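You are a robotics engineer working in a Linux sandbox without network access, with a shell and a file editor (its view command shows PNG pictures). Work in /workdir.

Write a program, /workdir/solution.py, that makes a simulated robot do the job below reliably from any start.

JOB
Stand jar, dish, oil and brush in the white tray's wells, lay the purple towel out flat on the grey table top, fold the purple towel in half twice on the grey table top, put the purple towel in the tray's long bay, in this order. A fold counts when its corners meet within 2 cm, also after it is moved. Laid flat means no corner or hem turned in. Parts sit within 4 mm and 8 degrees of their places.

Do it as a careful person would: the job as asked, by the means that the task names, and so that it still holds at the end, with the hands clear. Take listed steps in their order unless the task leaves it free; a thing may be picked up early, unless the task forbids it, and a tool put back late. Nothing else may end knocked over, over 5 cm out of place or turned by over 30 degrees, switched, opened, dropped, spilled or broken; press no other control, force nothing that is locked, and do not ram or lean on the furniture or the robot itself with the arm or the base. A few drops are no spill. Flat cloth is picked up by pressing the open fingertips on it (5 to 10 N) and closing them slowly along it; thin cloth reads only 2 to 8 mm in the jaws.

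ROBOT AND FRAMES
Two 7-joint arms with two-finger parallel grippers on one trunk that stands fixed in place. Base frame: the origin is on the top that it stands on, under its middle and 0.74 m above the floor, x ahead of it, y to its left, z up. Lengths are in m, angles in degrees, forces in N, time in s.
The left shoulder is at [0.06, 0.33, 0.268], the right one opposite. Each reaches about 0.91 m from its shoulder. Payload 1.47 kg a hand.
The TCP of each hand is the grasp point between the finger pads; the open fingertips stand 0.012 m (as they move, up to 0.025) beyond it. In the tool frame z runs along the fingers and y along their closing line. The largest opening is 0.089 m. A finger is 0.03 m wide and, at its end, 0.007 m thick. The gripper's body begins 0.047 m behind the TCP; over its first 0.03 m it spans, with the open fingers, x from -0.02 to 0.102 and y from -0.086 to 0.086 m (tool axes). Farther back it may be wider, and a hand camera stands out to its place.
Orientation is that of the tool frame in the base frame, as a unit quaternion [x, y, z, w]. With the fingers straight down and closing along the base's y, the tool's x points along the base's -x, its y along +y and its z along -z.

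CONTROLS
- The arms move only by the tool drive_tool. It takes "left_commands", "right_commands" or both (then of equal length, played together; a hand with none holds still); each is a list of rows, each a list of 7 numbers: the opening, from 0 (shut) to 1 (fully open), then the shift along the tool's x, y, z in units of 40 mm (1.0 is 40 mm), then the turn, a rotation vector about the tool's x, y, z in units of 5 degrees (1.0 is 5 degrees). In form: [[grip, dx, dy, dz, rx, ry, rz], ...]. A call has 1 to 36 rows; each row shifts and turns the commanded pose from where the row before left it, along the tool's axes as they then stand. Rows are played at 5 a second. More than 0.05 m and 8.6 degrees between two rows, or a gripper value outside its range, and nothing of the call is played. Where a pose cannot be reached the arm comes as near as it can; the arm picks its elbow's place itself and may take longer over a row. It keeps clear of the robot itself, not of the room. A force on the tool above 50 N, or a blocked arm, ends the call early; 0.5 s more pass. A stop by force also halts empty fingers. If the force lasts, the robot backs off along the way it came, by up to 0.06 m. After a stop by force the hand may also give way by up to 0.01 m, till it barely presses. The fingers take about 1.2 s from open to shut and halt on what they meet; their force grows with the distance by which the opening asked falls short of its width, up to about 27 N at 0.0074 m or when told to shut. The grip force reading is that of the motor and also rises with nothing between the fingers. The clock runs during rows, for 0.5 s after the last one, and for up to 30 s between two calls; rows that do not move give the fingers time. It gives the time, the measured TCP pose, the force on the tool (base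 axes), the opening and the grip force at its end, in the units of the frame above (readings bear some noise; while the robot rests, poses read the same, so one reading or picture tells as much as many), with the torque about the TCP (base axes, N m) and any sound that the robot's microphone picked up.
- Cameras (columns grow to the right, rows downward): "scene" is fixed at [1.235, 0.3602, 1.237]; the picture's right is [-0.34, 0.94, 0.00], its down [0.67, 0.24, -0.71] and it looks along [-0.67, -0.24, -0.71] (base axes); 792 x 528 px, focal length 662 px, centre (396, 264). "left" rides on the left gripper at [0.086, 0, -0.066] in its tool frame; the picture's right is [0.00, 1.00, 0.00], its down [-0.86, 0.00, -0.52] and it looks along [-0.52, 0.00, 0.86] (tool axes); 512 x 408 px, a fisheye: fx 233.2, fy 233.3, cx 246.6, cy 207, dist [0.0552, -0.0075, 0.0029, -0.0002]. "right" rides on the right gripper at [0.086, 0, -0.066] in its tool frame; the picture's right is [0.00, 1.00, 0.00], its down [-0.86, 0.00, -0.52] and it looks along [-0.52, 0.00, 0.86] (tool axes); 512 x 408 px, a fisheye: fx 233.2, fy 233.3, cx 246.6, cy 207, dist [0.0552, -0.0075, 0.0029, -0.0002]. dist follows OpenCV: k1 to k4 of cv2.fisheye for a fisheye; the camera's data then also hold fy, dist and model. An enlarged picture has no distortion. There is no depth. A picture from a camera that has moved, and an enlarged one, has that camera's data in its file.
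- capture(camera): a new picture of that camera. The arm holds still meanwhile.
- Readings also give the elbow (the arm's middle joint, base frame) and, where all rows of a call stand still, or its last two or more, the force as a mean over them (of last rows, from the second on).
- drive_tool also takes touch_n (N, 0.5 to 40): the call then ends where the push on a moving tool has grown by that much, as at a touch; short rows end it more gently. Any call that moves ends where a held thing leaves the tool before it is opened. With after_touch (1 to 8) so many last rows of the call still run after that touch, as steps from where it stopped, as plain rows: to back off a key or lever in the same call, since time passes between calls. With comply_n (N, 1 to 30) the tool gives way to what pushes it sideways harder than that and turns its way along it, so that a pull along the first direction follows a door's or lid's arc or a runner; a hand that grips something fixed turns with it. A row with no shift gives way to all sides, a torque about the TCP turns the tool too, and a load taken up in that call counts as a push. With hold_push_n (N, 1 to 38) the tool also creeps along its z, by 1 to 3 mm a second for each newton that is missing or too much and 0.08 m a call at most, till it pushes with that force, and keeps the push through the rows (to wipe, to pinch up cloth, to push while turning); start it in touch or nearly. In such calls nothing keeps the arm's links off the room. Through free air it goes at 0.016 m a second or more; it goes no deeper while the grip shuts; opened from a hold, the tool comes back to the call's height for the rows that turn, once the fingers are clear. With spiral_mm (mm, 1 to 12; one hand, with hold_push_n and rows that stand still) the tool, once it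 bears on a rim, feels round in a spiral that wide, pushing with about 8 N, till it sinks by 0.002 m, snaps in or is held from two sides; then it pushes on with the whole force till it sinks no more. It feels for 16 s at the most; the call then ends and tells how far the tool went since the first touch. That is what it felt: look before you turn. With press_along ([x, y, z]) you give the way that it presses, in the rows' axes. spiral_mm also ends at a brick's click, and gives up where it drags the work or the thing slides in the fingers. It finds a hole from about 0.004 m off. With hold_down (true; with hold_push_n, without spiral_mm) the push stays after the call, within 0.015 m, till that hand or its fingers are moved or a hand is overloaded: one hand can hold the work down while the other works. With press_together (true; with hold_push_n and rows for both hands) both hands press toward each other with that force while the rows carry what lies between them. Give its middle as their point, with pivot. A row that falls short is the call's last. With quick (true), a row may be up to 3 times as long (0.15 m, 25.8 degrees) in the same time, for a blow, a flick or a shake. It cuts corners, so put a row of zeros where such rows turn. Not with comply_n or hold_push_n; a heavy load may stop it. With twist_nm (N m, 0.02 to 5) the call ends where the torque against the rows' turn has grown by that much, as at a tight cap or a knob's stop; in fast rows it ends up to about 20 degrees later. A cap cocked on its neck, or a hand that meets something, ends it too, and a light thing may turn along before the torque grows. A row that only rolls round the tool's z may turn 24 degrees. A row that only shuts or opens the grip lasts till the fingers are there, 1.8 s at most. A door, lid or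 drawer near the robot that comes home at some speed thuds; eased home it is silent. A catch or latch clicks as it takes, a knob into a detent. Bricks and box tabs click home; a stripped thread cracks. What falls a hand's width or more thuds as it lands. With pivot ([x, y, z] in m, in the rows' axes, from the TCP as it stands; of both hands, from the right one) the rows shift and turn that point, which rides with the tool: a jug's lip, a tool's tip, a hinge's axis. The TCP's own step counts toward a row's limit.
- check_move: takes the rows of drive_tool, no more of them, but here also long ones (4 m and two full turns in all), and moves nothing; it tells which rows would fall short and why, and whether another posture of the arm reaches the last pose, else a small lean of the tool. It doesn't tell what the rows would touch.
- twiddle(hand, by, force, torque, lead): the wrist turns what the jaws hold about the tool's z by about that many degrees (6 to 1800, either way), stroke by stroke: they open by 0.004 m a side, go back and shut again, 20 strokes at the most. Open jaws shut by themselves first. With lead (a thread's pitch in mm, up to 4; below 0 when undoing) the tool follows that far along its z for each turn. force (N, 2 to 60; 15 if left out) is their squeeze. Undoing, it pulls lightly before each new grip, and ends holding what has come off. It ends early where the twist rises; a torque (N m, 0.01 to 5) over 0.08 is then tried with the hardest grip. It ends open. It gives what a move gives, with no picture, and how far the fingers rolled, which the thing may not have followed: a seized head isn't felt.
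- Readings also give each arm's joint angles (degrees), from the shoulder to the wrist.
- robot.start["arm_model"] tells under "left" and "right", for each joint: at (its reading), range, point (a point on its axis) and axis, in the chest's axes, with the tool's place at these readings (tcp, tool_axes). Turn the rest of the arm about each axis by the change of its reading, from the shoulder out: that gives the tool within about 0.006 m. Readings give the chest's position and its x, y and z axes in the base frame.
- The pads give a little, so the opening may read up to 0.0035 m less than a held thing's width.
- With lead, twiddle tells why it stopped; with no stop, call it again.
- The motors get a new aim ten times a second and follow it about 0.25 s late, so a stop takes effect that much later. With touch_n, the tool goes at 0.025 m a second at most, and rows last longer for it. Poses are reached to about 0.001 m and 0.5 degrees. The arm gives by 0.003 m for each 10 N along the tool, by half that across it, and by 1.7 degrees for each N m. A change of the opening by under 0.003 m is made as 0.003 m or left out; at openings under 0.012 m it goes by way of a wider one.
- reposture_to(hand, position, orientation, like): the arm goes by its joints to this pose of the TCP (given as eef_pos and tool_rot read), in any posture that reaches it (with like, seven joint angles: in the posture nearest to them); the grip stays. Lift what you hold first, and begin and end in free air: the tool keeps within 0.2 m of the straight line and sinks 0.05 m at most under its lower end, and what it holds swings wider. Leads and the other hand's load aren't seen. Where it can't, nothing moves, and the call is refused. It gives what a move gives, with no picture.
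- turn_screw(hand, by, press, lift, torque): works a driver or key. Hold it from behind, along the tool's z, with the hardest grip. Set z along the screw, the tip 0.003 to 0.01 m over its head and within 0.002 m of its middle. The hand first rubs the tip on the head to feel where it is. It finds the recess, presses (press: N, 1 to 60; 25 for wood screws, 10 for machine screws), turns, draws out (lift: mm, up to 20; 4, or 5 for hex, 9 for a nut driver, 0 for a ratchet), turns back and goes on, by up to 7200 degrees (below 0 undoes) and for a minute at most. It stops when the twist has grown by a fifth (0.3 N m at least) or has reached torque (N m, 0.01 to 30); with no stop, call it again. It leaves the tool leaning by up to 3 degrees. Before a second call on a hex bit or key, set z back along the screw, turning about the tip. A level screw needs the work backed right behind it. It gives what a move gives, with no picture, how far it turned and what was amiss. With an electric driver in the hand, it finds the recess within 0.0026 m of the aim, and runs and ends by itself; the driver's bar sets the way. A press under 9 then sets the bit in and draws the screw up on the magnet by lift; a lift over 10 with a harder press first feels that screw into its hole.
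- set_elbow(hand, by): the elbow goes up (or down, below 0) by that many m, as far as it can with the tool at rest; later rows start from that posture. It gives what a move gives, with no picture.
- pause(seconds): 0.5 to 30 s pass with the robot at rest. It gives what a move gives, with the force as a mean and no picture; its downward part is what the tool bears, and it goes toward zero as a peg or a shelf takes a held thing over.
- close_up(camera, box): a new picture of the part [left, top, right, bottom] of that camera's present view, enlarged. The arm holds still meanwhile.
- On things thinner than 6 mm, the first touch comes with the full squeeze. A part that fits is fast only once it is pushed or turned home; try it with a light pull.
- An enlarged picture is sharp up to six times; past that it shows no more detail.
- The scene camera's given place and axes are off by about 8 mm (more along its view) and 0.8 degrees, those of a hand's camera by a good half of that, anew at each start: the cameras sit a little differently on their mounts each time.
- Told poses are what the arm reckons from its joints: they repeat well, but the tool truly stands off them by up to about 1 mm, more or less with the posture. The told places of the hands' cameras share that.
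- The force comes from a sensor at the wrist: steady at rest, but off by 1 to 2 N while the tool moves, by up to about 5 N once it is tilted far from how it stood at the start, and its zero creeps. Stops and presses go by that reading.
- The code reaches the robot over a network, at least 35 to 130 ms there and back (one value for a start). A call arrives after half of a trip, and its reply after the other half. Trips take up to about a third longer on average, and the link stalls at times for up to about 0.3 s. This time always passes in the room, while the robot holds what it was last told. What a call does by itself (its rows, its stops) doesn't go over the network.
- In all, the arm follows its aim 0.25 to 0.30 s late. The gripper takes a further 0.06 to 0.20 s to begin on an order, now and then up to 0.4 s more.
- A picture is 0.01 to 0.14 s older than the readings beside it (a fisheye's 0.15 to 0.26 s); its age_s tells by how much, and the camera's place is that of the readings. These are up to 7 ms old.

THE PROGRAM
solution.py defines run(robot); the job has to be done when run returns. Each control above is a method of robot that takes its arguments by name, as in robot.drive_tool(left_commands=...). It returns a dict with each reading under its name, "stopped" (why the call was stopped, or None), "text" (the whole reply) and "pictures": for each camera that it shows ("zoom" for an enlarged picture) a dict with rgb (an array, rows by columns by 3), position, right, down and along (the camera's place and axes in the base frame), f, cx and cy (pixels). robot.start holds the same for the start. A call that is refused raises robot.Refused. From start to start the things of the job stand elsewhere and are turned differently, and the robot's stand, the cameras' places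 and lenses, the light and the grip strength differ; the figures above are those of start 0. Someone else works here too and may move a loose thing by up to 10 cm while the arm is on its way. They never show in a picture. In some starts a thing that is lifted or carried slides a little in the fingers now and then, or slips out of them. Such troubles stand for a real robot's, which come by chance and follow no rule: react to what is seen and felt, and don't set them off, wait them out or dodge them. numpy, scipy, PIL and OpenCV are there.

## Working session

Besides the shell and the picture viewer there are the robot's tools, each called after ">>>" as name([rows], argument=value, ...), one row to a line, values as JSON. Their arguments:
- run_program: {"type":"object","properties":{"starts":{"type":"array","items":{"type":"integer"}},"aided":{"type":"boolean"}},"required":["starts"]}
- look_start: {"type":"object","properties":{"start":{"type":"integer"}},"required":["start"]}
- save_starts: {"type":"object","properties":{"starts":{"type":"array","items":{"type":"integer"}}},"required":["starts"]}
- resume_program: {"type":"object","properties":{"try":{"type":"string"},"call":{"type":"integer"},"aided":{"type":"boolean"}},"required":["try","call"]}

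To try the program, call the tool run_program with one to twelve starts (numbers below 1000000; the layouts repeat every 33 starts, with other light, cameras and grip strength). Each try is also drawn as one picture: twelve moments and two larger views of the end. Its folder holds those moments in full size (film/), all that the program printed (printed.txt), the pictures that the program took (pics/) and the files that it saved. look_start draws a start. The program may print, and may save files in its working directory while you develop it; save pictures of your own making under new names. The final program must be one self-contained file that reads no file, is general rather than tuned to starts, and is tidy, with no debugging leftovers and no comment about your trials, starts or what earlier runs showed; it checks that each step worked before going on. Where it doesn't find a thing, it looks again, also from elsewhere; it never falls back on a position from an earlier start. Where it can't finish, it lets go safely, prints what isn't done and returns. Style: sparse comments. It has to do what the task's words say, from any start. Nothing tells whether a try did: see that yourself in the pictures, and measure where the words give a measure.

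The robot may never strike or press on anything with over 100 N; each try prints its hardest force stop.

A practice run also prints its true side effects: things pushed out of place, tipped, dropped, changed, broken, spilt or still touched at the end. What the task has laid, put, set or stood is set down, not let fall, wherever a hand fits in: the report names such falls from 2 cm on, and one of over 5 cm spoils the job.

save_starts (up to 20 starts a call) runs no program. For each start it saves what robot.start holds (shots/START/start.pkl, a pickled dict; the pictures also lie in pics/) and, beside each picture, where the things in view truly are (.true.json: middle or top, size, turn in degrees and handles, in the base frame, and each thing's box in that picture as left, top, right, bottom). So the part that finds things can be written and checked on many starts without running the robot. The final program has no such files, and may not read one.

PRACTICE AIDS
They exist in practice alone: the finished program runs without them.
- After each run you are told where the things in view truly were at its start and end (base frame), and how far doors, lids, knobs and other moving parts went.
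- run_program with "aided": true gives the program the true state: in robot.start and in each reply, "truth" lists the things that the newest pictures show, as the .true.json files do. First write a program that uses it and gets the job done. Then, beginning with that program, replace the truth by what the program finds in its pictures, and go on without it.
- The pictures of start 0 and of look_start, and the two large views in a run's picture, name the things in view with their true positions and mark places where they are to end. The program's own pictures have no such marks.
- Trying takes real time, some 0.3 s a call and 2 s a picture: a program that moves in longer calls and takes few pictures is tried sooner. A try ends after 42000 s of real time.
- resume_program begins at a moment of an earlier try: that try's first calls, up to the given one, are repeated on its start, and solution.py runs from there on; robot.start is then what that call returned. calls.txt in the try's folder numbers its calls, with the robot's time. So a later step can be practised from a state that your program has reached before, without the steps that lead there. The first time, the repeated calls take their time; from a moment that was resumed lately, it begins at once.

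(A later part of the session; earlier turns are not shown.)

```bash
cd /workdir; cat dev/job3.py dev/towel.py
```

```text
class TowelWork(WellWork):
    def __init__(self, robot):
        super().__init__(robot)
        self.towel = None
        self.drawn = None

    def outline(self, hand, xy, z, close=False):
        """The towel seen from two sides, so that what stands up from the table shows."""
        height, target = (0.25, at(xy, 0.02)) if close else (0.3, None)
        shifts = sorted((vec(0, -0.07), vec(0, 0.07)), key=lambda s: np.linalg.norm(xy + s - self.pos(hand)[:2]))
        return Shape([classify(self.look(hand, xy + s, height, 0, target, 110), self.tray) for s in shifts], z)

    def see_towel(self, z=0.004):
        """The whole outline, looked for where the towel was last and then around."""
        places = [vec(0.47, -0.36), LAYOUT, vec(0.4, 0.32), vec(0.22, -0.05)]
        places = places if self.towel is None else [self.towel] + places
        for _ in range(7):
            xy = places.pop(0)
            hand = nearer_hand(xy - (0, 0.06))
            shape = self.outline(hand, xy, z)
            off = np.linalg.norm(shape.middle - xy)
            if shape.whole and off < 0.12:
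                self.towel = shape.middle
                close = self.outline(hand, shape.middle, z, True) if shape.radius < 0.15 else shape
                return close if close.whole else shape
            if shape.cover > 0.03 and off > 0.02:
                places.insert(0, shape.middle)
            if not places:
                break
        raise Failed("the towel is nowhere to be seen")

    def pinch(self, pinches, push=8):
        """Pinches with one hand or both; tells whether all of them hold cloth."""
        paths = {}
        for hand, pinch in pinches.items():
            p, R = pinch.pose(pinch.opening, 0.006)
            self.travel(hand, p - pinch.run_in + UP * 0.095, R, pinch.opening, clear=0.16)
            paths[hand] = [(p - pinch.run_in + UP * 0.02, R), (p - pinch.run_in, R), (p - pinch.run_in, R), (p, R)]
        self.follow(paths, 0.1)
        level = {}
        for hand, pinch in pinches.items():
            p, R = pinch.pose(pinch.opening)
            self.go(hand, p, R, touch_n=4)
            level[hand] = 0.001 + max(self.pos(hand)[2] - p[2], 0)
        shares = [1] * 3 + list(np.linspace(0.9, 0, 10)) + [0, 0]
        self.follow({h: [(*p.pose(p.opening * f, level[h]), p.opening * f) for f in shares] for h, p in pinches.items()},
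                    hold_push_n=push)
        return self.holds(pinches)

    def holds(self, hands):
        return all(self.width(hand) > 0.001 for hand in hands)

    def move_cloth(self, paths, speed):
        """Follows the paths; tells whether the hands got to their ends with the cloth."""
        legs = [{h: path[part] for h, path in paths.items()} for part in (slice(1), slice(1, None))]
        return all(not self.follow(leg, speed) and self.holds(leg) for leg in legs)

    def release(self, hands, opening):
        """Opens the fingers, draws them back along themselves and rises."""
        self.fingers({h: max(opening, self.opening[h]) for h in hands}, steps=2, rest=2)
        paths = {}
        for h in hands:
            back, R = self.pos(h) - self.rot(h)[:, 2] * 0.04, self.rot(h)
            paths[h] = [(back, R), (at(back, max(back[2], 0.15)), tool(split(R)[0]))]
        self.follow(paths, 0.12)

    def stroke_off(self, ways, z):
        """Opens the leading fingers; the trailing ones then smooth the pinched edge out as the hands leave."""
        paths = {}
        for h, out in ways.items():
            tips, R = (self.pos(h) + self.rot(h)[:, 2] * 0.025)[:2], tool(split(self.rot(h))[0])
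            paths[h] = [(*tips_at(tips + f * out, height, R), 0.036)
                        for f, height in ((0.014, z + 0.002), (0.03, z), (0.065, z), (0.07, z + 0.02))]
        self.follow(paths, 0.04)
        self.follow({h: [(at(self.pos(h), 0.15), self.rot(h))] for h in ways}, 0.15)

    def hands_off(self):
        """Lets go of the cloth, after lowering what hangs from a hand."""
        for hand in HANDS:
            if self.opening[hand] == 0 and self.holds([hand]) and self.pos(hand)[2] > 0.09:
                low = at((self.pos(hand)[:2] + LAYOUT) / 2, 0.07)
                self.go(hand, low, tool(split(self.rot(hand))[0]), speed=0.15)
        low = [h for h in HANDS if self.opening[h] == 0 or self.pos(h)[2] < 0.09]
        if low:
            self.release(low, 0.04)

    def lay(self, pinches):
        """Lifts the towel by both hands, draws it taut and lays it down; gives the span between the hands."""
        out = {"left": 1, "right": -1}
        edge = self.pos("left")[:2] - self.pos("right")[:2]
        side = 1 if sum(p.inward for p in pinches.values()) @ perp(edge) > 0 else -1
        span, hang = np.clip(np.linalg.norm(edge), 0.28, 0.35), SHORT - 0.03

        def bar(steps):
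            """Places of both hands; x counts from where the held edge is to end."""
            return {h: [tips_at(LAYOUT + vec(side * (SHORT / 2 - 0.017 + x), out[h] * span / 2), z, tool(-90 * out[h]))
                        for x, z in steps] for h in HANDS}

        raised = [(-0.19, hang + 0.05)]
        if not self.move_cloth({h: [(self.pos(h) + UP * 0.06, self.rot(h))] + p for h, p in bar(raised).items()}, 0.15):
            return 0
        span = np.hypot(SHORT, LONG) - 0.055
        self.follow(bar(raised), touch_n=3.5)
        span = np.linalg.norm(self.pos("left") - self.pos("right")) - 0.006
        if span > LONG - 0.01:
            side, hang = -1, 0.21
        self.towel = LAYOUT
        steps = [(-hang - 0.06, hang + 0.05), (-hang - 0.02, hang + 0.005), (-0.045, 0.025), (-0.025, 0.011), (0, 0.009)]
        if not (self.holds(HANDS) and self.move_cloth(bar(steps), 0.15)):
            return 0
        if span < LONG - 0.01:
            self.stroke_off({h: vec(side, 0.2 * out[h]) for h in HANDS}, 0.007)
        return span

    def spread(self, pinches):
        """Lays the towel out by two corners. If they prove opposite, the right hand changes to a third one."""
        if self.lay(pinches) < LONG - 0.01:
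            return
        self.release(["right"], 0.04)
        held = self.pos("left")[:2]
        for tip in self.outline("right", LAYOUT - (0, 0.16), 0.006).corners():
            if tip.p[0] > held[0] + 0.1 and abs(np.linalg.norm(tip.p - held) - LONG + 0.03) < 0.05:
                pinches = {"right": Pinch.at_corner("right", tip, held)}
                if pinches["right"].possible("right") and self.pinch(pinches):
                    self.lay(pinches)
                return

    def draw_out(self, corner, other):
        """The right hand draws a corner away from another, to where the left hand can take it."""
        pinch = Pinch.at_corner("right", corner, other.p)
        self.use("right")
        if not self.pinch({"right": pinch}):
            return
        goal = vec(0.52, np.clip(other.p[1] + 0.36, -0.12, 0.12))
        swing = wrap(bearing(other.p - goal) - bearing(corner.edge_to(other.p)[0]))
        sweep = [(0.03, 0.04), (0.3, 0.14), (0.6, 0.11), (0.88, 0.025), (0.95, 0.012), (1, 0.009)]
        self.move_cloth({"right": [tips_at(pinch.held + f * (goal - pinch.held), z, tool(pinch.heading + min(1.5 * f, 1) * swing))
                                   for f, z in sweep]}, 0.1)
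        self.towel, self.drawn = (goal + other.p) / 2 - (0.04, 0), goal + 0.024 * unit(goal - other.p)

    def first_hold(self, shape, turn_no):
        """A pinch for the right hand: at a corner that lies on the table, else anywhere on the outline."""
        options = []
        for corner in shape.corners()[:4]:
            pinches = [Pinch.at_corner("right", corner, corner.p + edge) for edge in corner.edges]
            pinches.sort(key=lambda p: self.room.read(self.room.floor, p.edge - p.inward * 0.02))
            options += [p for p in pinches if p.possible("right") and corner.flaw < CLEAN + 1][:1]
        if options and turn_no % 4 < 3:
            return options[turn_no % len(options)]
        n = len(shape.line)
        for i in np.argsort(np.linalg.norm(shape.line - vec(0.45, -0.3), axis=1))[::10]:
            along = unit(shape.line[(i + 8) % n] - shape.line[i - 8])
            inward = perp(along) * (1 if shape.read(shape.mask, shape.line[i] + 0.012 * perp(along)) else -1)
            pinch = Pinch("two plies", shape.line[i], inward, bearing(along * np.sign(along @ way(radial("right", shape.line[i])))))
            if pinch.possible("right"):
                return pinch
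        raise Failed("the towel is out of reach")

    def unravel(self, shape, turn_no):
        """Hung by one corner and trailed over the table, the towel offers the opposite one to the other hand."""
        self.use("right")
        first = self.first_hold(shape, turn_no)
        if not self.pinch({"right": first}):
            return
        here, x = self.pos("right"), LAYOUT[0] + 0.02
        hang = [(here + UP * 0.05, self.rot("right")), (handy("right", here, 0.25), tool(20)),
                (vec(x, 0.06, 0.53), tool(60, 30, 40)), (vec(x, 0.0, 0.46), tool(60, 20, 40)),
                (vec(x, -0.19, 0.25), tool(70)), (vec(x, -0.42, 0.045), tool(70, 20, 90))]
        self.towel = vec(x, -0.2)
        if not self.move_cloth({"right": hang}, 0.18):
            return
        shape = self.outline("left", vec(x, 0.04), 0.004)
        tips = [c for c in shape.corners() if c.p[1] > shape.line[:, 1].max() - 0.04]
        tip = tips[0] if tips else Corner(shape.line[np.argmax(shape.line[:, 1])], (way(-45), way(-135)), 9)
        pinches = {"left": Pinch.at_corner("left", tip, self.pos("right"))}
        if pinches["left"].possible("left") and self.pinch(pinches):
            self.spread(pinches)

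    def flatten(self, shape, turn_no, afresh=False):
        """One step towards a flat towel."""
        drawn, self.drawn = self.drawn, None
        pairs = [] if afresh else shape.pairs(drawn)
        for a, b in pairs:
            pinches = {"left": Pinch.at_corner("left", a, b.p), "right": Pinch.at_corner("right", b, a.p)}
            if a.p[1] - b.p[1] > 0.27 and all(p.possible(h) for h, p in pinches.items()):
                if self.pinch(pinches):
                    self.spread(pinches)
                return
        for a, b in pairs:
            if drawn is None and Pinch.at_corner("right", a, b.p).possible("right"):
                return self.draw_out(a, b)
        self.unravel(shape, turn_no)

    def fold_once(self, shape):
        """Both hands bring the far long edge over onto the near one."""
        near_right, far_right, far_left, near_left = shape.quad()
        along = unit(far_right - far_left)
        inward = -perp(along)
        ends = {"left": (far_left, near_left, along), "right": (far_right, near_right, -along)}
        pinches = {h: Pinch("one ply", far + CORNER_IN * e, inward, bearing(e)) for h, (far, _, e) in ends.items()}
        if not self.pinch(pinches):
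            return
        # share of the way, height, lean, and how much the hands draw apart
        sweep = [(0.06, 0.035, -10, 0.001), (0.22, 0.07, 0, 0.002), (0.5, 0.095, 0, 0.002),
                 (0.78, 0.067, 0, 0.002), (0.98, 0.035, 0, 0.002), (1, 0.015, 0, 0.001)]
        paths = {}
        for h, (_, near, e) in ends.items():
            a, b = pinches[h].held, near + CORNER_IN * e - inward * 0.036 + along * PLY_SHIFT
            paths[h] = [tips_at(a + (b - a) * f - e * apart, z, tool(bearing(e), lean, bearing(-inward)))
                        for f, z, lean, apart in sweep]
        if self.move_cloth(paths, 0.1):
            self.stroke_off({h: inward for h in HANDS}, 0.013)
        self.towel = shape.middle + inward * SHORT / 4

    def fold_again(self, shape):
        """The right hand brings the left end over onto the right one."""
        near_right, far_right, far_left, near_left = shape.quad()
        inward = unit(near_right + far_right - near_left - far_left)
        heading = bearing(perp(inward))
        pinch = Pinch("two plies", near_left + unit(far_left - near_left) * 0.035, inward, heading)
        self.use("right")
        if not self.pinch({"right": pinch}):
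            return
        a, b = pinch.held, near_right + unit(far_right - near_right) * 0.04 - inward * 0.034
        sweep = [(0.04, 0.045, -20), (0.22, 0.115, 0), (0.5, 0.16, 20), (0.75, 0.112, 40), (0.93, 0.055, 50),
                 (1, 0.034, 50), (1, 0.022, 50)]
        path = [tips_at(a + (b - a) * f, z, tool(heading, lean, bearing(-inward))) for f, z, lean in sweep]
        self.towel = shape.middle + inward * LONG / 4
        if self.move_cloth({"right": path}, 0.1):
            R = self.rot("right")
            upper = R[:, 1] * np.sign(R[2, 1])
            self.go("right", self.pos("right") + upper * (0.024 - self.width("right")) / 2, R, 0.024, speed=0.03)
            self.release(["right"], 0.024)

    def stow(self, shape):
        """The left hand draws the packet by its last crease over the tray's end into the bay."""
        _, _, far_left, near_left = shape.quad()
        middle, _, long_way, size = shape.frame()
        crease = middle + long_way * size[1] / 2
        pinch = Pinch("crease", crease, -long_way, bearing(-perp(long_way)))
        self.use("left")
        if not self.pinch({"left": pinch}, push=6):
            return
        ahead = perp(way(self.tray[2]))

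        def pose(xy, z, towards, lean=15):
            return tips_at(xy, z, tool(bearing(-perp(towards)), lean, bearing(towards)))

        path = [pose(pinch.held, 0.025, long_way, -20), pose(pinch.held + long_way * 0.01, 0.03, long_way),
                pose(pinch.held + long_way * 0.04, 0.04, long_way)]
        path += [pose(on_tray(self.tray, (0, y)), z, ahead) for y, z in ((-0.215, 0.06), (-0.03, 0.06), (0.02, 0.04), (0.03, 0.02))]
        self.towel = on_tray(self.tray, (0, -0.036))
        if self.move_cloth({"left": path}, 0.08):
            self.go("left", self.pos("left") + at(ahead, 0) * 0.012, opening=0.04, speed=0.03)
            self.fingers({"left": 0.04}, rest=1)
            self.go("left", self.pos("left") + UP * 0.12, speed=0.1)


# ---------------------------------------------------------------- the towel

SHORT, LONG = 0.275, 0.415
LAYOUT = vec(0.44, 0.02)
CORNER_IN = 0.024
CLEAN = 2.5
PLY_SHIFT = 0.003  # the inner ply of a second fold comes out longer


class Corner:
    def __init__(self, p, edges, flaw):
        self.p, self.edges, self.flaw = p, edges, flaw

    def edge_to(self, goal):
        """Of the corner's two edges the one that leads towards a place, and its normal into the cloth."""
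        along, other = sorted(self.edges, key=lambda e: -e @ (goal[:2] - self.p))
        return along, perp(along) * np.sign(perp(along) @ other)


class Shape:
    """The towel's outline as pictures show it."""

    grid = Grid((0.0, -0.72), (0.72, 0.6), 0.001)

    def __init__(self, views, z):
        self.views, self.z = views, z
        points = self.grid.points(z)
        seen = [v.sees(points, 2) & ~v.behind_hand(points) for v in views]
        purple = [s & (v.sample(points, v.purple) > 0.5) for v, s in zip(views, seen)]
        bare = np.any([s & ~p for s, p in zip(seen, purple)], axis=0)
        self.raised = np.any(purple, axis=0) & bare
        mask = ndimage.binary_closing(ndimage.binary_opening(np.any(purple, axis=0) & ~bare, iterations=2), iterations=5)
        contours = cv2.findContours(mask.astype(np.uint8), cv2.RETR_EXTERNAL, cv2.CHAIN_APPROX_NONE)[0]
        contour = max(contours, key=cv2.contourArea, default=np.zeros((1, 1, 2), np.int32))
        self.mask = cv2.fillPoly(np.zeros(mask.shape, np.uint8), [contour], 1) > 0
        self.cover = self.mask.sum() * self.grid.cell ** 2 / (SHORT * LONG)
        self.whole = self.cover > 0.07 and np.any(seen, axis=0)[ndimage.binary_dilation(self.mask, iterations=4)].all()
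        line = ndimage.gaussian_filter1d(self.grid.metres(contour[:, 0]), 1.0, axis=0, mode="wrap")
        length = np.r_[0, np.cumsum(np.linalg.norm(np.diff(line, axis=0), axis=1))]
        self.line = np.column_stack([np.interp(np.arange(0, length[-1] + 1e-6, 0.002), length, c) for c in line.T])
        self.middle = (self.line.min(0) + self.line.max(0)) / 2
        self.radius = np.linalg.norm(self.line - self.middle, axis=1).max()

    def read(self, layer, xy):
        j, i = np.moveaxis(np.round(self.grid.cells(xy)).astype(int), -1, 0)
        return layer[i.clip(0, layer.shape[0] - 1), j.clip(0, layer.shape[1] - 1)]

    def corners(self):
        """Sharp, square places of the outline that lie on the table, the cleanest first."""
        line, n = self.line, len(self.line)
        parallax = cv2.GaussianBlur(self.raised.astype(np.float32), (0, 0), 0.009 / self.grid.cell)
        found = []
        for i in range(n):
            sides = [line[(i + s * np.arange(3, 24)) % n] for s in (1, -1)]
            a, b = (unit(s[8] - s[0]) for s in sides)
            if abs(a @ b) > 0.75 or not self.read(self.mask, line[i] + 0.01 * unit(a + b)):
                continue
            tip = sides[0][0] + a * ((sides[1][0] - sides[0][0]) @ perp(b)) / (a @ perp(b))
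            runs = [np.sum(np.maximum.accumulate(np.abs((s - s[0]) @ perp(e))) < 0.002) for s, e in zip(sides, (a, b))]
            a, b = (unit(s[max(r - 1, 8)] - s[0]) for s, r in zip(sides, runs))
            flaw = abs(a @ b) / 0.4 + np.linalg.norm(tip - line[i]) / 0.004 + (42 - sum(runs)) / 20
            found.append(Corner((tip + line[i]) / 2, (a, b), flaw + self.read(parallax, line[i]) / 0.1))
        best = []
        for corner in sorted(found, key=lambda c: c.flaw):
            if all(np.linalg.norm(corner.p - c.p) > 0.025 for c in best):
                best.append(corner)
        return best

    def frame(self):
        """The middle, short way, long way (towards +y) and size of the rectangle around the outline."""
        middle, size, angle = cv2.minAreaRect(self.line.astype(np.float32))
        long_way = perp(way(angle)) if size[0] < size[1] else way(angle)
        long_way = long_way * np.copysign(1, long_way[1])
        return vec(*middle), -perp(long_way), long_way, np.sort(size)

    def quad(self):
        """The outline's four outermost points: near and far at the right end, far and near at the left."""
        _, short_way, long_way, _ = self.frame()
        return np.array([self.line[np.argmax(self.line @ (a * short_way + b * long_way))]
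                         for a, b in ((-1, -1), (1, -1), (1, 1), (-1, 1))])

    def sides(self):
        quad = self.quad()
        return np.linalg.norm(np.roll(quad, -1, 0) - quad, axis=1)

    def dent(self):
        """How far the outline strays from the straight lines between its outermost points."""
        quad = self.quad().astype(np.float32)
        return max(abs(cv2.pointPolygonTest(quad, (float(x), float(y)), True)) for x, y in self.line)

    def is_flat(self, slack):
        return (self.whole and np.abs(self.sides() + 0.004 - (SHORT, LONG) * 2).max() < slack and self.dent() < slack
                and sum(c.flaw < CLEAN + 0.5 for c in self.corners()) >= 4)

    def pairs(self, drawn=None):
        """Corners that may share a long edge, the left one first and the likeliest pair first."""
        corners = self.corners()
        for corner in corners:
            if drawn is not None and np.linalg.norm(corner.p - drawn) < 0.035:
                corner.flaw = min(corner.flaw, CLEAN - 0.1)
                break
        corners = [c for c in corners if c.flaw < CLEAN]
        found = []
        for a in corners:
            for b in corners:
                span = np.linalg.norm(b.p - a.p)
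                if a.p[1] > b.p[1] and (0.33 if self.cover > 0.6 else 0.1) < span < LONG + 0.02:
                    (ea, na), (eb, nb) = a.edge_to(b.p), b.edge_to(a.p)
                    aim = (ea - eb) @ (b.p - a.p) / span / 2
                    found.append((a.flaw + b.flaw + 10 * abs(LONG - span) + 15 * (1 - aim) - 2 * (na @ nb), a, b))
        return [pair[1:] for pair in sorted(found, key=lambda f: f[0])]


class Pinch:
    """Takes an edge of the towel: one finger pins the cloth, the other sweeps the edge up against it."""

    # how far in it pins, opening, width of the ridge, height of the cloth, greatest lean
    KINDS = {"one ply": (0.030, 0.048, 0.008, 0.004, 20), "two plies": (0.040, 0.058, 0.012, 0.007, 30),
             "crease": (0.036, 0.06, 0.014, 0.015, 20)}

    def __init__(self, kind, edge, inward, heading, run_in=(0, 0)):
        self.inward, self.heading, self.run_in = inward, heading, at(run_in, 0)
        self.depth, self.opening, self.fold, self.pile, self.lean = self.KINDS[kind]
        self.edge, self.spot = edge, edge + inward * self.depth
        self.held = self.spot - inward * self.fold / 2

    @classmethod
    def at_corner(cls, hand, corner, goal):
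        along, inward = corner.edge_to(goal)
        heading = bearing(along)
        if abs(wrap(heading - radial(hand, corner.p))) > 135:
            heading += 180
        return cls("one ply", corner.p + along * CORNER_IN, inward, heading, run_in=0.018 * (along + inward))

    def pose(self, opening, height=0.001):
        """Leans so that the outer fingertip runs on the table while the inner one rests on the cloth."""
        opening = max(opening, self.fold)
        lean = min(np.degrees(np.arcsin(min(1, self.pile / (opening + 0.007)))), self.lean)
        R = tool(self.heading, lean, bearing(self.inward))
        pin = at(self.spot, (opening + 0.007) * np.sin(np.radians(lean)) + height)
        return pin - R[:, 1] * np.sign(R[:2, 1] @ self.inward) * opening / 2 - R[:, 2] * tip_reach(opening), R

    def possible(self, hand):
        outer = self.spot - self.inward * (self.opening + 0.004)
        return (np.all(outer < TABLE[1]) and np.all(outer > TABLE[0])
                and all(in_reach(hand, *self.pose(w, z)) for w, z in ((0, 0), (self.opening, 0), (self.opening, 0.1))))


def tips_at(xy, z, R):
    """The pose that has the shut fingertips at a place."""
    return at(xy, z) - R[:, 2] * 0.025, R
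```

```bash
cd /workdir; cat dev/motion.py dev/job1.py dev/job2.py
```

```text
import numpy as np
import cv2
from scipy import ndimage
from scipy.optimize import least_squares
from scipy.spatial.transform import Rotation

HANDS = ("left", "right")
SHOULDER = {"left": np.array([0.06, 0.33]), "right": np.array([0.06, -0.33])}
FULL_OPEN = 0.0887
ELBOW_BACK = -0.115  # a screen stands right behind the table
UP = np.array([0.0, 0.0, 1.0])


class Failed(Exception):
    pass


# ---------------------------------------------------------------- geometry

def vec(*a):
    return np.array(a, float)


def unit(v):
    return np.asarray(v, float) / (np.linalg.norm(v) + 1e-12)


def at(xy, z):
    return vec(xy[0], xy[1], z)


def bearing(v):
    return float(np.degrees(np.arctan2(v[1], v[0])))


def way(deg):
    return vec(np.cos(np.radians(deg)), np.sin(np.radians(deg)))


def wrap(deg):
    return (deg + 180.0) % 360.0 - 180.0


def perp(v):
    return vec(-v[1], v[0])


def turn(rotvec):
    return Rotation.from_rotvec(rotvec).as_matrix()


def tool(heading, lean=0.0, toward=0.0):
    """Fingers down with the camera side at `heading`, then the tips swung by `lean` to `toward`."""
    c, s = way(heading)
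    upright = np.array([[c, s, 0], [s, -c, 0], [0, 0, -1.0]])
    return turn(np.radians(lean) * at(-perp(way(toward)), 0)) @ upright


def split(R):
    """The heading and the swing (a level rotation vector) that make up a tool orientation."""
    axis = np.cross(-UP, R[:, 2])
    swing = unit(axis) * np.arctan2(np.linalg.norm(axis), -R[2, 2])
    return bearing((turn(-swing) @ R)[:, 0]), swing


def tip_reach(width):
    """How far the fingertips stand beyond the TCP at this opening."""
    return float(np.interp(width, [0, 0.013, 0.026, 0.04, 0.062, 0.075, 0.089],
                           [0.0245, 0.0251, 0.025, 0.0241, 0.0205, 0.017, 0.0123]))


# ---------------------------------------------------------------- arms

def plain_posture(hand, p, R):
    """The joint angles that reach a pose with the elbow upright, and how many degrees they have to spare."""
    z = R[:, 2]
    head = p - 0.247 * z - at(SHOULDER[hand], 0.268)
    upper, fore = 0.2977, 0.3512
    crank = unit(at(head, 0) - z * (at(head, 0) @ z))
    for _ in range(6):
        wrist = head - 0.076 * crank
        out = at(unit(wrist[:2]), 0)
        reach = np.linalg.norm(wrist)
        span = np.clip(reach, 0.06, 0.648)
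        rise = np.arctan2(wrist @ out, wrist[2]) - np.arccos((upper ** 2 + span ** 2 - fore ** 2) / (2 * upper * span))
        j2 = np.degrees(rise) - 10.2
        j4 = 202.9 - np.degrees(np.arccos((upper ** 2 + fore ** 2 - span ** 2) / (2 * upper * fore)))
        c, s = way(180 - j2 - j4)
        forearm, under = s * out - c * UP, -c * out - s * UP
        change = unit(forearm - z * (forearm @ z)) - crank
        crank = unit(crank + 0.75 * change)
    side = 1 if hand == "right" else -1
    j5 = side * np.degrees(np.arctan2(z @ np.cross(UP, out), z @ under))
    j6 = np.degrees(np.arccos(np.clip(forearm @ z, -1, 1)))
    j7 = side * np.degrees(np.arctan2(np.cross(crank, R[:, 0]) @ z, crank @ R[:, 0]))
    elbow_x = SHOULDER[hand][0] + upper * np.sin(rise) * out[0]
    spare = min(177 - j4, j6 - 12, 150 - j6, 110 - abs(j5), 170 - abs(j7),
                (0.635 - reach) * 400, (elbow_x - ELBOW_BACK) * 400, 40 - 1000 * np.linalg.norm(change))
    return [float(x) for x in (side * bearing(out), j2, 0, j4, j5, j6, j7)], spare


def in_reach(hand, p, R):
    return plain_posture(hand, p, R)[1] > 0


def other_hand(hand):
    return HANDS[hand == "left"]


def nearer_hand(xy):
    return "left" if xy[1] > 0.05 else "right"


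def radial(hand, xy):
    return bearing(np.asarray(xy)[:2] - SHOULDER[hand])


def handy(hand, xy, z):
    """The nearest place to this one that the upright tool reaches with ease."""
    d = np.asarray(xy)[:2] - SHOULDER[hand]
    return at(SHOULDER[hand] + unit(d) * np.clip(np.linalg.norm(d), 0.29, 0.70 - 0.28 * max(z - 0.05, 0)), z)


def between(hand, a, b):
    """Poses on the line from a to b, and their whole turn; it takes the way round that the last joint allows."""
    (p0, R0), (p1, R1) = a, b
    (h0, s0), (h1, s1) = split(R0), split(R1)
    az0, az1 = radial(hand, p0), radial(hand, p1)
    sweep = wrap(h1 - h0) if abs(wrap(h1 - h0)) < 20 else wrap(az1 - az0) + wrap(h1 - az1) - wrap(h0 - az0)
    angle = abs(sweep) + np.degrees(np.linalg.norm(s1 - s0))
    return (lambda t: (p0 + t * (p1 - p0), turn(s0 + t * (s1 - s0)) @ tool(h0 + t * sweep))), angle


def arc(hand, a, b, bulge=0.0):
    """Poses from a to b that go round the shoulder rather than past it."""
    line = between(hand, a, b)[0]
    r0, r1 = (np.linalg.norm(p[:2] - SHOULDER[hand]) for p, _ in (a, b))
    az0, az1 = radial(hand, a[0]), radial(hand, b[0])
    poses = []
    for t in np.linspace(0, 1, 13)[1:]:
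        p, R = line(t)
        r = r0 + t * (r1 - r0) + bulge * np.sin(np.pi * t ** 0.7)
        poses.append((at(SHOULDER[hand] + r * way(az0 + t * wrap(az1 - az0)), p[2]), R))
    return poses


def best_arc(hand, a, b):
    """The arc that suits the arm best, and the degrees that it has to spare."""
    arcs = [arc(hand, a, b, bulge) for bulge in (0, 0.05, 0.1, 0.16)]
    spares = [min(6, *(plain_posture(hand, p + UP * 0.08, R)[1] for p, R in poses)) for poses in arcs]
    return arcs[int(np.argmax(spares))], max(spares)


class Arms:
    def __init__(self, robot):
        self.robot = robot
        self.state = dict(robot.start)
        self.opening = {h: min(robot.start[h + "_grip_width"], FULL_OPEN) for h in HANDS}

    def call(self, name, **args):
        reply = getattr(self.robot, name)(**args)
        self.state.update({k: v for k, v in reply.items() if k != "pictures"})
        return reply

    def pos(self, hand):
        return np.array(self.state[hand + "_eef_pos"], float)

    def rot(self, hand):
        return Rotation.from_quat(self.state[hand + "_tool_rot"]).as_matrix()

    def width(self, hand):
        return self.state[hand + "_grip_width"]

    def force(self, hand):
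        return np.array(self.state[hand + "_wrist_force"], float)

    def rows(self, paths, speed, spin=7.5):
        """paths: hand -> waypoints (position, orientation[, opening]), the same number for each hand."""
        pose = {h: (self.pos(h), self.rot(h)) for h in paths}
        opening = dict(self.opening)
        rows = {h: [] for h in paths}
        for k in range(len(next(iter(paths.values())))):
            legs, n = {}, 1
            for h in paths:
                p, R = paths[h][k][:2]
                legs[h], angle = between(h, pose[h], (np.asarray(p, float), R))
                n = max(n, int(np.ceil(np.linalg.norm(p - pose[h][0]) / (speed / 5) - 0.05)),
                        int(np.ceil(angle / spin)))
            for h in paths:
                first = opening[h]
                opening[h] = paths[h][k][2] if len(paths[h][k]) > 2 else first
                for i in range(1, n + 1):
                    (p0, R0), (p, R) = pose[h], legs[h](i / n)
                    grip = np.clip((first + (opening[h] - first) * i / n) / FULL_OPEN, 0, 1)
                    spun = Rotation.from_matrix(R0.T @ R).as_rotvec(degrees=True)
                    rows[h].append([float(x) for x in (grip, *(R0.T @ (p - p0) / 0.04), *(spun / 5))])
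                    pose[h] = (p, R)
        return rows

    def play(self, rows, **options):
        """Plays the rows; returns why they were stopped, or None."""
        n = len(next(iter(rows.values())))
        for i in range(0, n, 36):
            reply = self.call("drive_tool", **{h + "_commands": r[i:i + 36] for h, r in rows.items()}, **options)
            for h, r in rows.items():
                self.opening[h] = r[i:i + 36][-1][0] * FULL_OPEN
            if reply["stopped"]:
                return reply["stopped"]
        return None

    def follow(self, paths, speed=0.22, **options):
        return self.play(self.rows(paths, speed), **options)

    def go(self, hand, p, R=None, opening=None, speed=0.22, **options):
        point = (p, self.rot(hand) if R is None else R) + (() if opening is None else (opening,))
        return self.follow({hand: [point]}, speed, **options)

    def fingers(self, openings, steps=1, rest=0, **options):
        rows = {}
        for h, w in openings.items():
            ramp = list(np.linspace(self.opening[h], w, steps + 1)[1:]) + [w] * rest
            rows[h] = [[float(np.clip(x / FULL_OPEN, 0, 1))] + [0.0] * 6 for x in ramp]
        return self.play(rows, **options)

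    def settle(self, hand, p, R):
        """Goes to a pose in free air by the joints, into the plain elbow-up posture."""
        quat = Rotation.from_matrix(R).as_quat()
        self.call("reposture_to", hand=hand, position=[float(x) for x in p],
                  orientation=[float(x) for x in quat], like=plain_posture(hand, p, R)[0])

    def travel(self, hand, p, R, opening=None, clear=0.2):
        """Rises above what stands on the table, crosses over and comes down to a pose."""
        here = self.pos(hand)
        if here[2] < clear - 0.02:
            self.go(hand, at(here, clear), speed=0.18)
        over = at(p, max(p[2], clear))
        self.settle(hand, over, R)
        if over[2] > p[2] or (opening is not None and abs(opening - self.opening[hand]) > 0.003):
            self.go(hand, p, R, opening)
        self.confirm(hand, p, R)

    def confirm(self, hand, p, R, within=0.006):
        off = Rotation.from_matrix(self.rot(hand).T @ R).magnitude()
        if np.linalg.norm(self.pos(hand) - p) > within or off > np.radians(4):
            raise Failed(f"the {hand} hand did not reach its place")


# ---------------------------------------------------------------- the job

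PARK = {"left": vec(0.27, 0.62, 0.3), "right": vec(0.27, -0.62, 0.3)}
TRAY_TO_FILL = vec(0.4, 0.26, 0.0)
TRAY_ASIDE = vec(0.41, 0.42, -90.0)
TURNING_PLACE = vec(0.41, 0.3)


class Eyes(Arms):
    """The arms with their cameras."""

    def __init__(self, robot):
        super().__init__(robot)
        self.fix = {h: np.zeros(6) for h in HANDS}

    def shot(self, hand, target=None, half=100):
        if target is None:
            pic = self.call("capture", camera=hand)["pictures"][hand]
        else:
            d = self.rot(hand).T @ (target - self.pos(hand)) - CAMERA
            across = vec(d[1], d @ vec(-0.857, 0, -0.515))
            middle = vec(250, 205) + 240 * unit(across) * np.arctan2(np.linalg.norm(across), d @ vec(-0.515, 0, 0.857))
            middle = np.clip(middle, half, vec(511, 407) - half)
            box = [int(x) for x in (*(middle - half), *(middle + half))]
            pic = self.call("close_up", camera=hand, box=box)["pictures"]["zoom"]
        return View(pic, self.fix[hand], (self.rot(hand), self.width(hand)))

    def use(self, hand):
        """Gets the other hand out of the way, unless it holds something."""
        if self.opening[other_hand(hand)] > 0:
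            self.park(other_hand(hand))

    def look(self, hand, xy, z, heading, target=None, half=130):
        """A picture from over a place, enlarged around a target."""
        self.use(hand)
        p = handy(hand, xy, z)
        heading = radial(hand, p) + np.clip(wrap(heading - radial(hand, p)), -150, 150)
        self.travel(hand, p, tool(heading), FULL_OPEN, clear=min(z, 0.2))
        self.fingers({hand: FULL_OPEN})
        return self.shot(hand, target, half)

    def park(self, hand):
        if np.linalg.norm(self.pos(hand) - PARK[hand]) > 0.02:
            self.travel(hand, PARK[hand], tool(radial(hand, PARK[hand])))


class TrayWork(Eyes):
    def __init__(self, robot):
        super().__init__(robot)
        self.tray = None
        self.empty_wells = list(WELLS)

    def find_tray(self):
        """Looks where the tray was last, then around; gives the picture that showed it."""
        near = [] if self.tray is None else [(self.tray[:2], 0.3, wrap(2 * self.tray[2]) / 2)]
        around = [((0.38, 0.28), 0.36, 0), ((0.38, 0.2), 0.36, 80), ((0.38, 0.36), 0.36, -80), ((0.36, 0.05), 0.36, 0)]
        for xy, z, heading in near + around:
            view = self.look("left", xy, z, heading)
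            pose, score = spot_tray(view, self.empty_wells, None if len(self.empty_wells) > 2 else self.tray[2])
            pose, _, met = fit_tray([view], pose, self.empty_wells)
            if score > 0.4 and met > (0.5 if self.fix["left"].any() else 0.1):
                self.tray = pose
                return view
        raise Failed("the tray is nowhere to be seen")

    def calibrate(self, hand):
        """Works out how the hand's camera sits on its mount, from the tray seen from several sides."""
        for _ in range(3):
            middle = handy(hand, self.tray, 0.3)[:2]
            out = radial(hand, middle)
            side = perp(way(out))
            stops = [(middle - 0.07 * side, 0.27, out + 90), (middle, 0.19, out), (middle + 0.07 * side, 0.27, out - 90),
                     (middle - 0.04 * way(out), 0.31, out + 140)]
            views = [self.look(hand, *stop) for stop in stops]
            pose, fix, met = fit_tray(views, self.tray, self.empty_wells, calibrate=True)
            if met > 0.6:
                self.fix[hand] = fix
                self.tray = pose if hand == "left" else self.tray
                return
            self.find_tray()
        raise Failed("the tray's outline does not fit the pictures")

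    def tray_route(self, goal):
        """Poses that lead to the goal; large turns are made where there is room."""
        start, swing = self.tray, wrap(goal[2] - self.tray[2])
        end = vec(goal[0], goal[1], start[2] + swing)
        stops = [start, end]
        if abs(swing) > 10:
            stops[1:1] = [at(TURNING_PLACE, start[2]), at(TURNING_PLACE, end[2])]
        route = [start]
        for a, b in zip(stops, stops[1:]):
            n = int(max(np.linalg.norm(b[:2] - a[:2]) / 0.014, abs(b[2] - a[2]) / 4.5)) + 1
            route += [a + (b - a) * k / n for k in range(1, n + 1)]
        return route

    def move_tray(self, goal, sides=(1, -1)):
        """Slides the tray by its rim; gives the pose in which it was first taken hold of."""
        taken_at = None
        for _ in range(8):
            self.find_tray()
            if np.linalg.norm(self.tray[:2] - goal[:2]) < 0.004 and abs(wrap(self.tray[2] - goal[2])) < 1.5:
                return self.tray if taken_at is None else taken_at
            route = self.tray_route(goal)
            options = []
            for side in sides:
                for along in (-0.03, -0.07, 0.03):
                    for flip in (90, -90):
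                        path = [(at(on_tray(q, (side * 0.0977, along)), 0.031), tool(q[2] + flip)) for q in route]
                        spare = np.minimum.accumulate([plain_posture("left", *q)[1] for q in path])
                        n = int(np.sum(spare > 0))
                        if n > 1 and in_reach("left", at(path[0][0], 0.15), path[0][1]):
                            options.append((n + min(spare[n - 1], 10) / 20 - abs(along + 0.03), path[:n]))
            if not options:
                raise Failed("the tray's rim is out of reach")
            path = max(options, key=lambda o: o[0])[1]
            p, R = path[0]
            self.travel("left", at(p, 0.075), R, 0.02, clear=0.15)
            if not self.go("left", p, R, touch_n=4):
                self.fingers({"left": 0}, rest=1)
                if 0.002 < self.width("left") < 0.008:
                    taken_at = self.tray if taken_at is None else taken_at
                    self.follow({"left": path[1:]}, 0.08)
                    self.tray = route[len(path) - 1]
                self.fingers({"left": 0.02}, rest=1)
            self.go("left", at(self.pos("left"), 0.15), speed=0.15)
        raise Failed("the tray would not go to its place")


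SEARCH_ROUND = [("right", vec(0.26, -0.38)), ("right", vec(0.5, -0.36)), ("right", vec(0.3, -0.06)),
                ("left", vec(0.52, 0.05)), ("left", vec(0.28, 0.3)), ("left", vec(0.52, 0.38)),
                ("right", vec(0.05, -0.56)), ("left", vec(0.08, 0.03))]
WELL_DEPTH = 0.013
SEEN = 0.1


class WellWork(TrayWork):
    def __init__(self, robot):
        super().__init__(robot)
        self.room = Room()
        self.put_backs = 0

    def loose(self):
        return [self.room.things[name] for name in self.empty_wells]

    def survey(self, hand, xy):
        """Looks at a part of the table from three sides and notes the loose things there."""
        r = max(np.linalg.norm(xy[:2] - SHOULDER[hand]), 0.29)
        views = []
        for swing in (6.6 / r, 0, -6.6 / r):
            out = radial(hand, xy) + swing
            view = self.look(hand, SHOULDER[hand] + r * way(out), 0.25, out, at(xy, 0.02), 140)
            views.append(classify(view, self.tray))
        self.room.learn(views)
        for thing in self.loose():
            foot, axis, fit = thing.search(views)
            if fit > SEEN and np.linalg.norm(foot[:2] - xy[:2]) < 0.2:
                thing.foot, thing.axis, thing.views = foot, axis, views

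    def find(self, thing):
        near = [] if thing.foot is None else [(nearer_hand(thing.foot), thing.middle)]
        thing.views = []
        for hand, xy in near + SEARCH_ROUND:
            self.survey(hand, xy)
            if thing.views:
                return
        raise Failed(f"the {thing.name} is nowhere to be seen")

    def still_there(self, hand, thing):
        """Looks at a thing from where the hand is; sharpens its pose, or forgets it if it is not there."""
        view = classify(self.shot(hand, thing.middle, 110), self.tray)
        if thing.shown(view) < 0.8:
            return True
        rest = thing.lowest(thing.foot, thing.axis)
        foot, axis, _ = thing.refine(thing.views[:3] + [view], thing.foot, thing.axis, (rest, rest), 0.003,
                                     upright=thing.axis[2] == 1)
        if thing.match([view], foot[None], axis[None])[0] < SEEN - 0.2:
            if thing.doubted is not None and np.linalg.norm(thing.doubted - thing.foot) < 0.006:
                return True
            thing.views, thing.doubted = [], thing.foot
            return False
        thing.foot, thing.axis, thing.views = foot, axis, thing.views[:3] + [view]
        return True

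    def approach(self, grip):
        self.use(grip.hand)
        self.travel(grip.hand, grip.p + UP * HOVER, grip.R, max(grip.opening, 0.07), clear=grip.p[2] + HOVER + 0.04)
        return self.still_there(grip.hand, grip.thing)

    def shut_on(self, grip):
        """Comes down from above and closes; tells whether the fingers have the thing."""
        hand, thing = grip.hand, grip.thing
        self.go(hand, at(grip.p, self.pos(hand)[2]), grip.R, grip.opening)
        if self.pos(hand)[2] > grip.p[2] + 0.003 and self.go(hand, grip.p, grip.R, touch_n=3):
            if self.pos(hand)[2] > grip.p[2] + 0.005:
                return False
            self.go(hand, self.pos(hand) + UP * 0.002)
        width = GRIP_BANDS[thing.name][2]
        self.fingers({hand: width - 0.002}, steps=4)
        self.fingers({hand: 0}, rest=1)
        return width - 0.005 < self.width(hand) < 2 * thing.radius + 0.004

    def let_go(self, hand, opening, rise=HOVER):
        self.opening[hand] = self.width(hand)
        self.fingers({hand: max(opening, self.width(hand))}, steps=3, rest=1)
        if rise:
            self.go(hand, self.pos(hand) + UP * rise, speed=0.12)

    def give_up_grip(self, grip):
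        self.let_go(grip.hand, grip.opening)
        grip.thing.views = []

    def carry(self, grip, p, R):
        """Lifts the held thing just clear of what is in the way and brings it over a pose; False if it is lost."""
        hand, thing, start = grip.hand, grip.thing, self.pos(grip.hand)
        load = np.vstack([HAND_BODY, finger_points(grip.opening), (thing.points() - grip.p) @ grip.R])
        poses = best_arc(hand, (start, grip.R), (p, R))[0]
        for lift in (0.035, 0.06, 0.085, 0.11):
            swept = np.vstack([q + UP * lift + load @ S.T for q, S in poses])
            if min(*self.room.gaps(swept, thing), self.room.above_floor(swept)) > 0.014:
                break
        stopped = self.go(hand, start + UP * lift, speed=0.1)
        stopped = stopped or self.follow({hand: [(q + UP * lift, S) for q, S in poses]}, 0.15)
        if self.width(hand) < GRIP_BANDS[thing.name][2] - 0.005:
            thing.foot = at(self.pos(hand), 0)
            return False
        if stopped:
            self.settle(hand, p + UP * 0.14, R)
        return True

    def fetch(self, grip):
        """Brings a thing to the middle of the table: stood up, or else laid so that it can be stood up."""
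        hand, thing = grip.hand, grip.thing
        if not self.approach(grip):
            return
        grip = plan_grip(self.room, hand, thing, near=grip) or grip
        p, R, foot, axis = plan_place(self.room, grip, grip.over_foot > 0.003)
        if not (self.shut_on(grip) and self.carry(grip, p, R)):
            return self.give_up_grip(grip)
        self.go(hand, p + UP * 0.03, R, speed=0.12)
        if not self.go(hand, p + UP * 0.008, R, touch_n=2):
            self.go(hand, p - UP * 0.008, R, speed=0.012, touch_n=2)
        self.let_go(hand, grip.opening)
        thing.foot, thing.axis, thing.views, thing.staged = foot, axis, [], axis[2] == 1

    def check_wells(self):
        """Measures the tray from opposite sides, so that the camera's own error cancels, and notes what sits in it."""
        for _ in range(3):
            row = on_tray(self.tray, (0, WELLS["jar"][1]))
            views = [self.look("left", row, 0.16, self.tray[2] + side, at(row, PLATE_TOP), 130) for side in (90, -90)]
            pose, _, met = fit_tray(views, self.tray, self.empty_wells)
            if met > 0.2:
                self.tray = pose
                views = [classify(view, pose) for view in views]
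                self.empty_wells = [name for name, thing in self.room.things.items()
                                    if name in self.empty_wells or not thing.sits(views, pose)]
                return
            self.find_tray()
        raise Failed("the wells are not where the tray's outline puts them")

    def seat(self, thing):
        """Takes a standing thing from above, centres it by two grips crosswise and lowers it into its well."""
        hand, height = "left", SEAT_GRIP[thing.name]
        self.check_wells()
        if np.linalg.norm(self.tray[:2] - TRAY_TO_FILL[:2]) > 0.04 or abs(self.tray[2]) > 15:
            self.move_tray(TRAY_TO_FILL)
            return
        opening = min(2 * thing.radius + 0.022, FULL_OPEN)
        R, across = tool(self.tray[2]), tool(self.tray[2] + 90)
        if not self.approach(Grip(hand, thing, thing.foot + UP * height, across, opening)):
            return
        first, grip = (Grip(hand, thing, thing.foot + UP * height, S, opening) for S in (across, R))
        if not self.shut_on(first):
            return self.give_up_grip(first)
        self.let_go(hand, opening, 0)
        well = at(on_tray(self.tray, WELLS[thing.name][:2]), PLATE_TOP)
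        brim = well + UP * height
        if not (self.shut_on(grip) and self.carry(grip, brim - UP * 0.012, R)):
            return self.give_up_grip(grip)
        self.call("set_elbow", hand=hand, by=0.1)
        self.go(hand, brim + UP * 0.02, R, speed=0.1)
        if self.put_backs < 3 and tray_agrees(self.shot(hand), self.tray, self.empty_wells[1:]) < 0.5:
            return self.put_back(grip)
        if not self.go(hand, brim + UP * 0.004, R, touch_n=3):
            self.go(hand, brim - UP * (WELL_DEPTH + 0.005), R, speed=0.012, touch_n=3)
        if self.pos(hand)[2] > brim[2] - WELL_DEPTH + 0.004 and self.width(hand) > 0.01:
            self.fingers({hand: 0}, rest=2, hold_push_n=8, spiral_mm=4)
        self.let_go(hand, 2 * thing.radius + 0.012)
        self.empty_wells.remove(thing.name)
        self.check_wells()

    def put_back(self, grip):
        """The tray is not where it was: sets the held thing down where it came from and looks for the tray."""
        self.put_backs += 1
        here = Grip(grip.hand, grip.thing, grip.p, self.rot(grip.hand), grip.opening)
        if self.carry(here, grip.p, grip.R):
            self.go(grip.hand, grip.p - UP * 0.006, grip.R, touch_n=2)
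        self.give_up_grip(grip)
        self.find_tray()

    def ready(self, thing):
        """Whether the left hand can take the thing from straight above."""
        if thing.axis[2] < 0.99 or not all(in_reach("left", at(thing.foot, z), tool(-45)) for z in (0.04, 0.19)):
            return False
        around = np.array([thing.foot + at(way(a) * (thing.radius + 0.025), 0.02) for a in range(0, 360, 20)])
        return min(self.room.gaps(around, thing)) > 0.008 and thing.foot[1] > -0.22

    def fill_wells(self):
        for _ in range(30):
            if not self.empty_wells:
                return
            thing = self.loose()[0]
            if not thing.views and not thing.staged:
                self.find(thing)
            thing.staged = False
            self.room.survey(self.tray)
            if self.ready(thing):
                self.seat(thing)
                continue
            plans = []
            for other in self.loose():
                if other.views and not self.ready(other) and (not plans or plans[0].score < 18):
                    plans += filter(None, [plan_grip(self.room, nearer_hand(other.foot), other)])
            if not plans:
                raise Failed(f"there is no room for the fingers around the {thing.name}")
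            self.fetch(max(plans, key=lambda g: g.score + 6 * (g.thing is thing)))
        raise Failed("the wells could not be filled")
```

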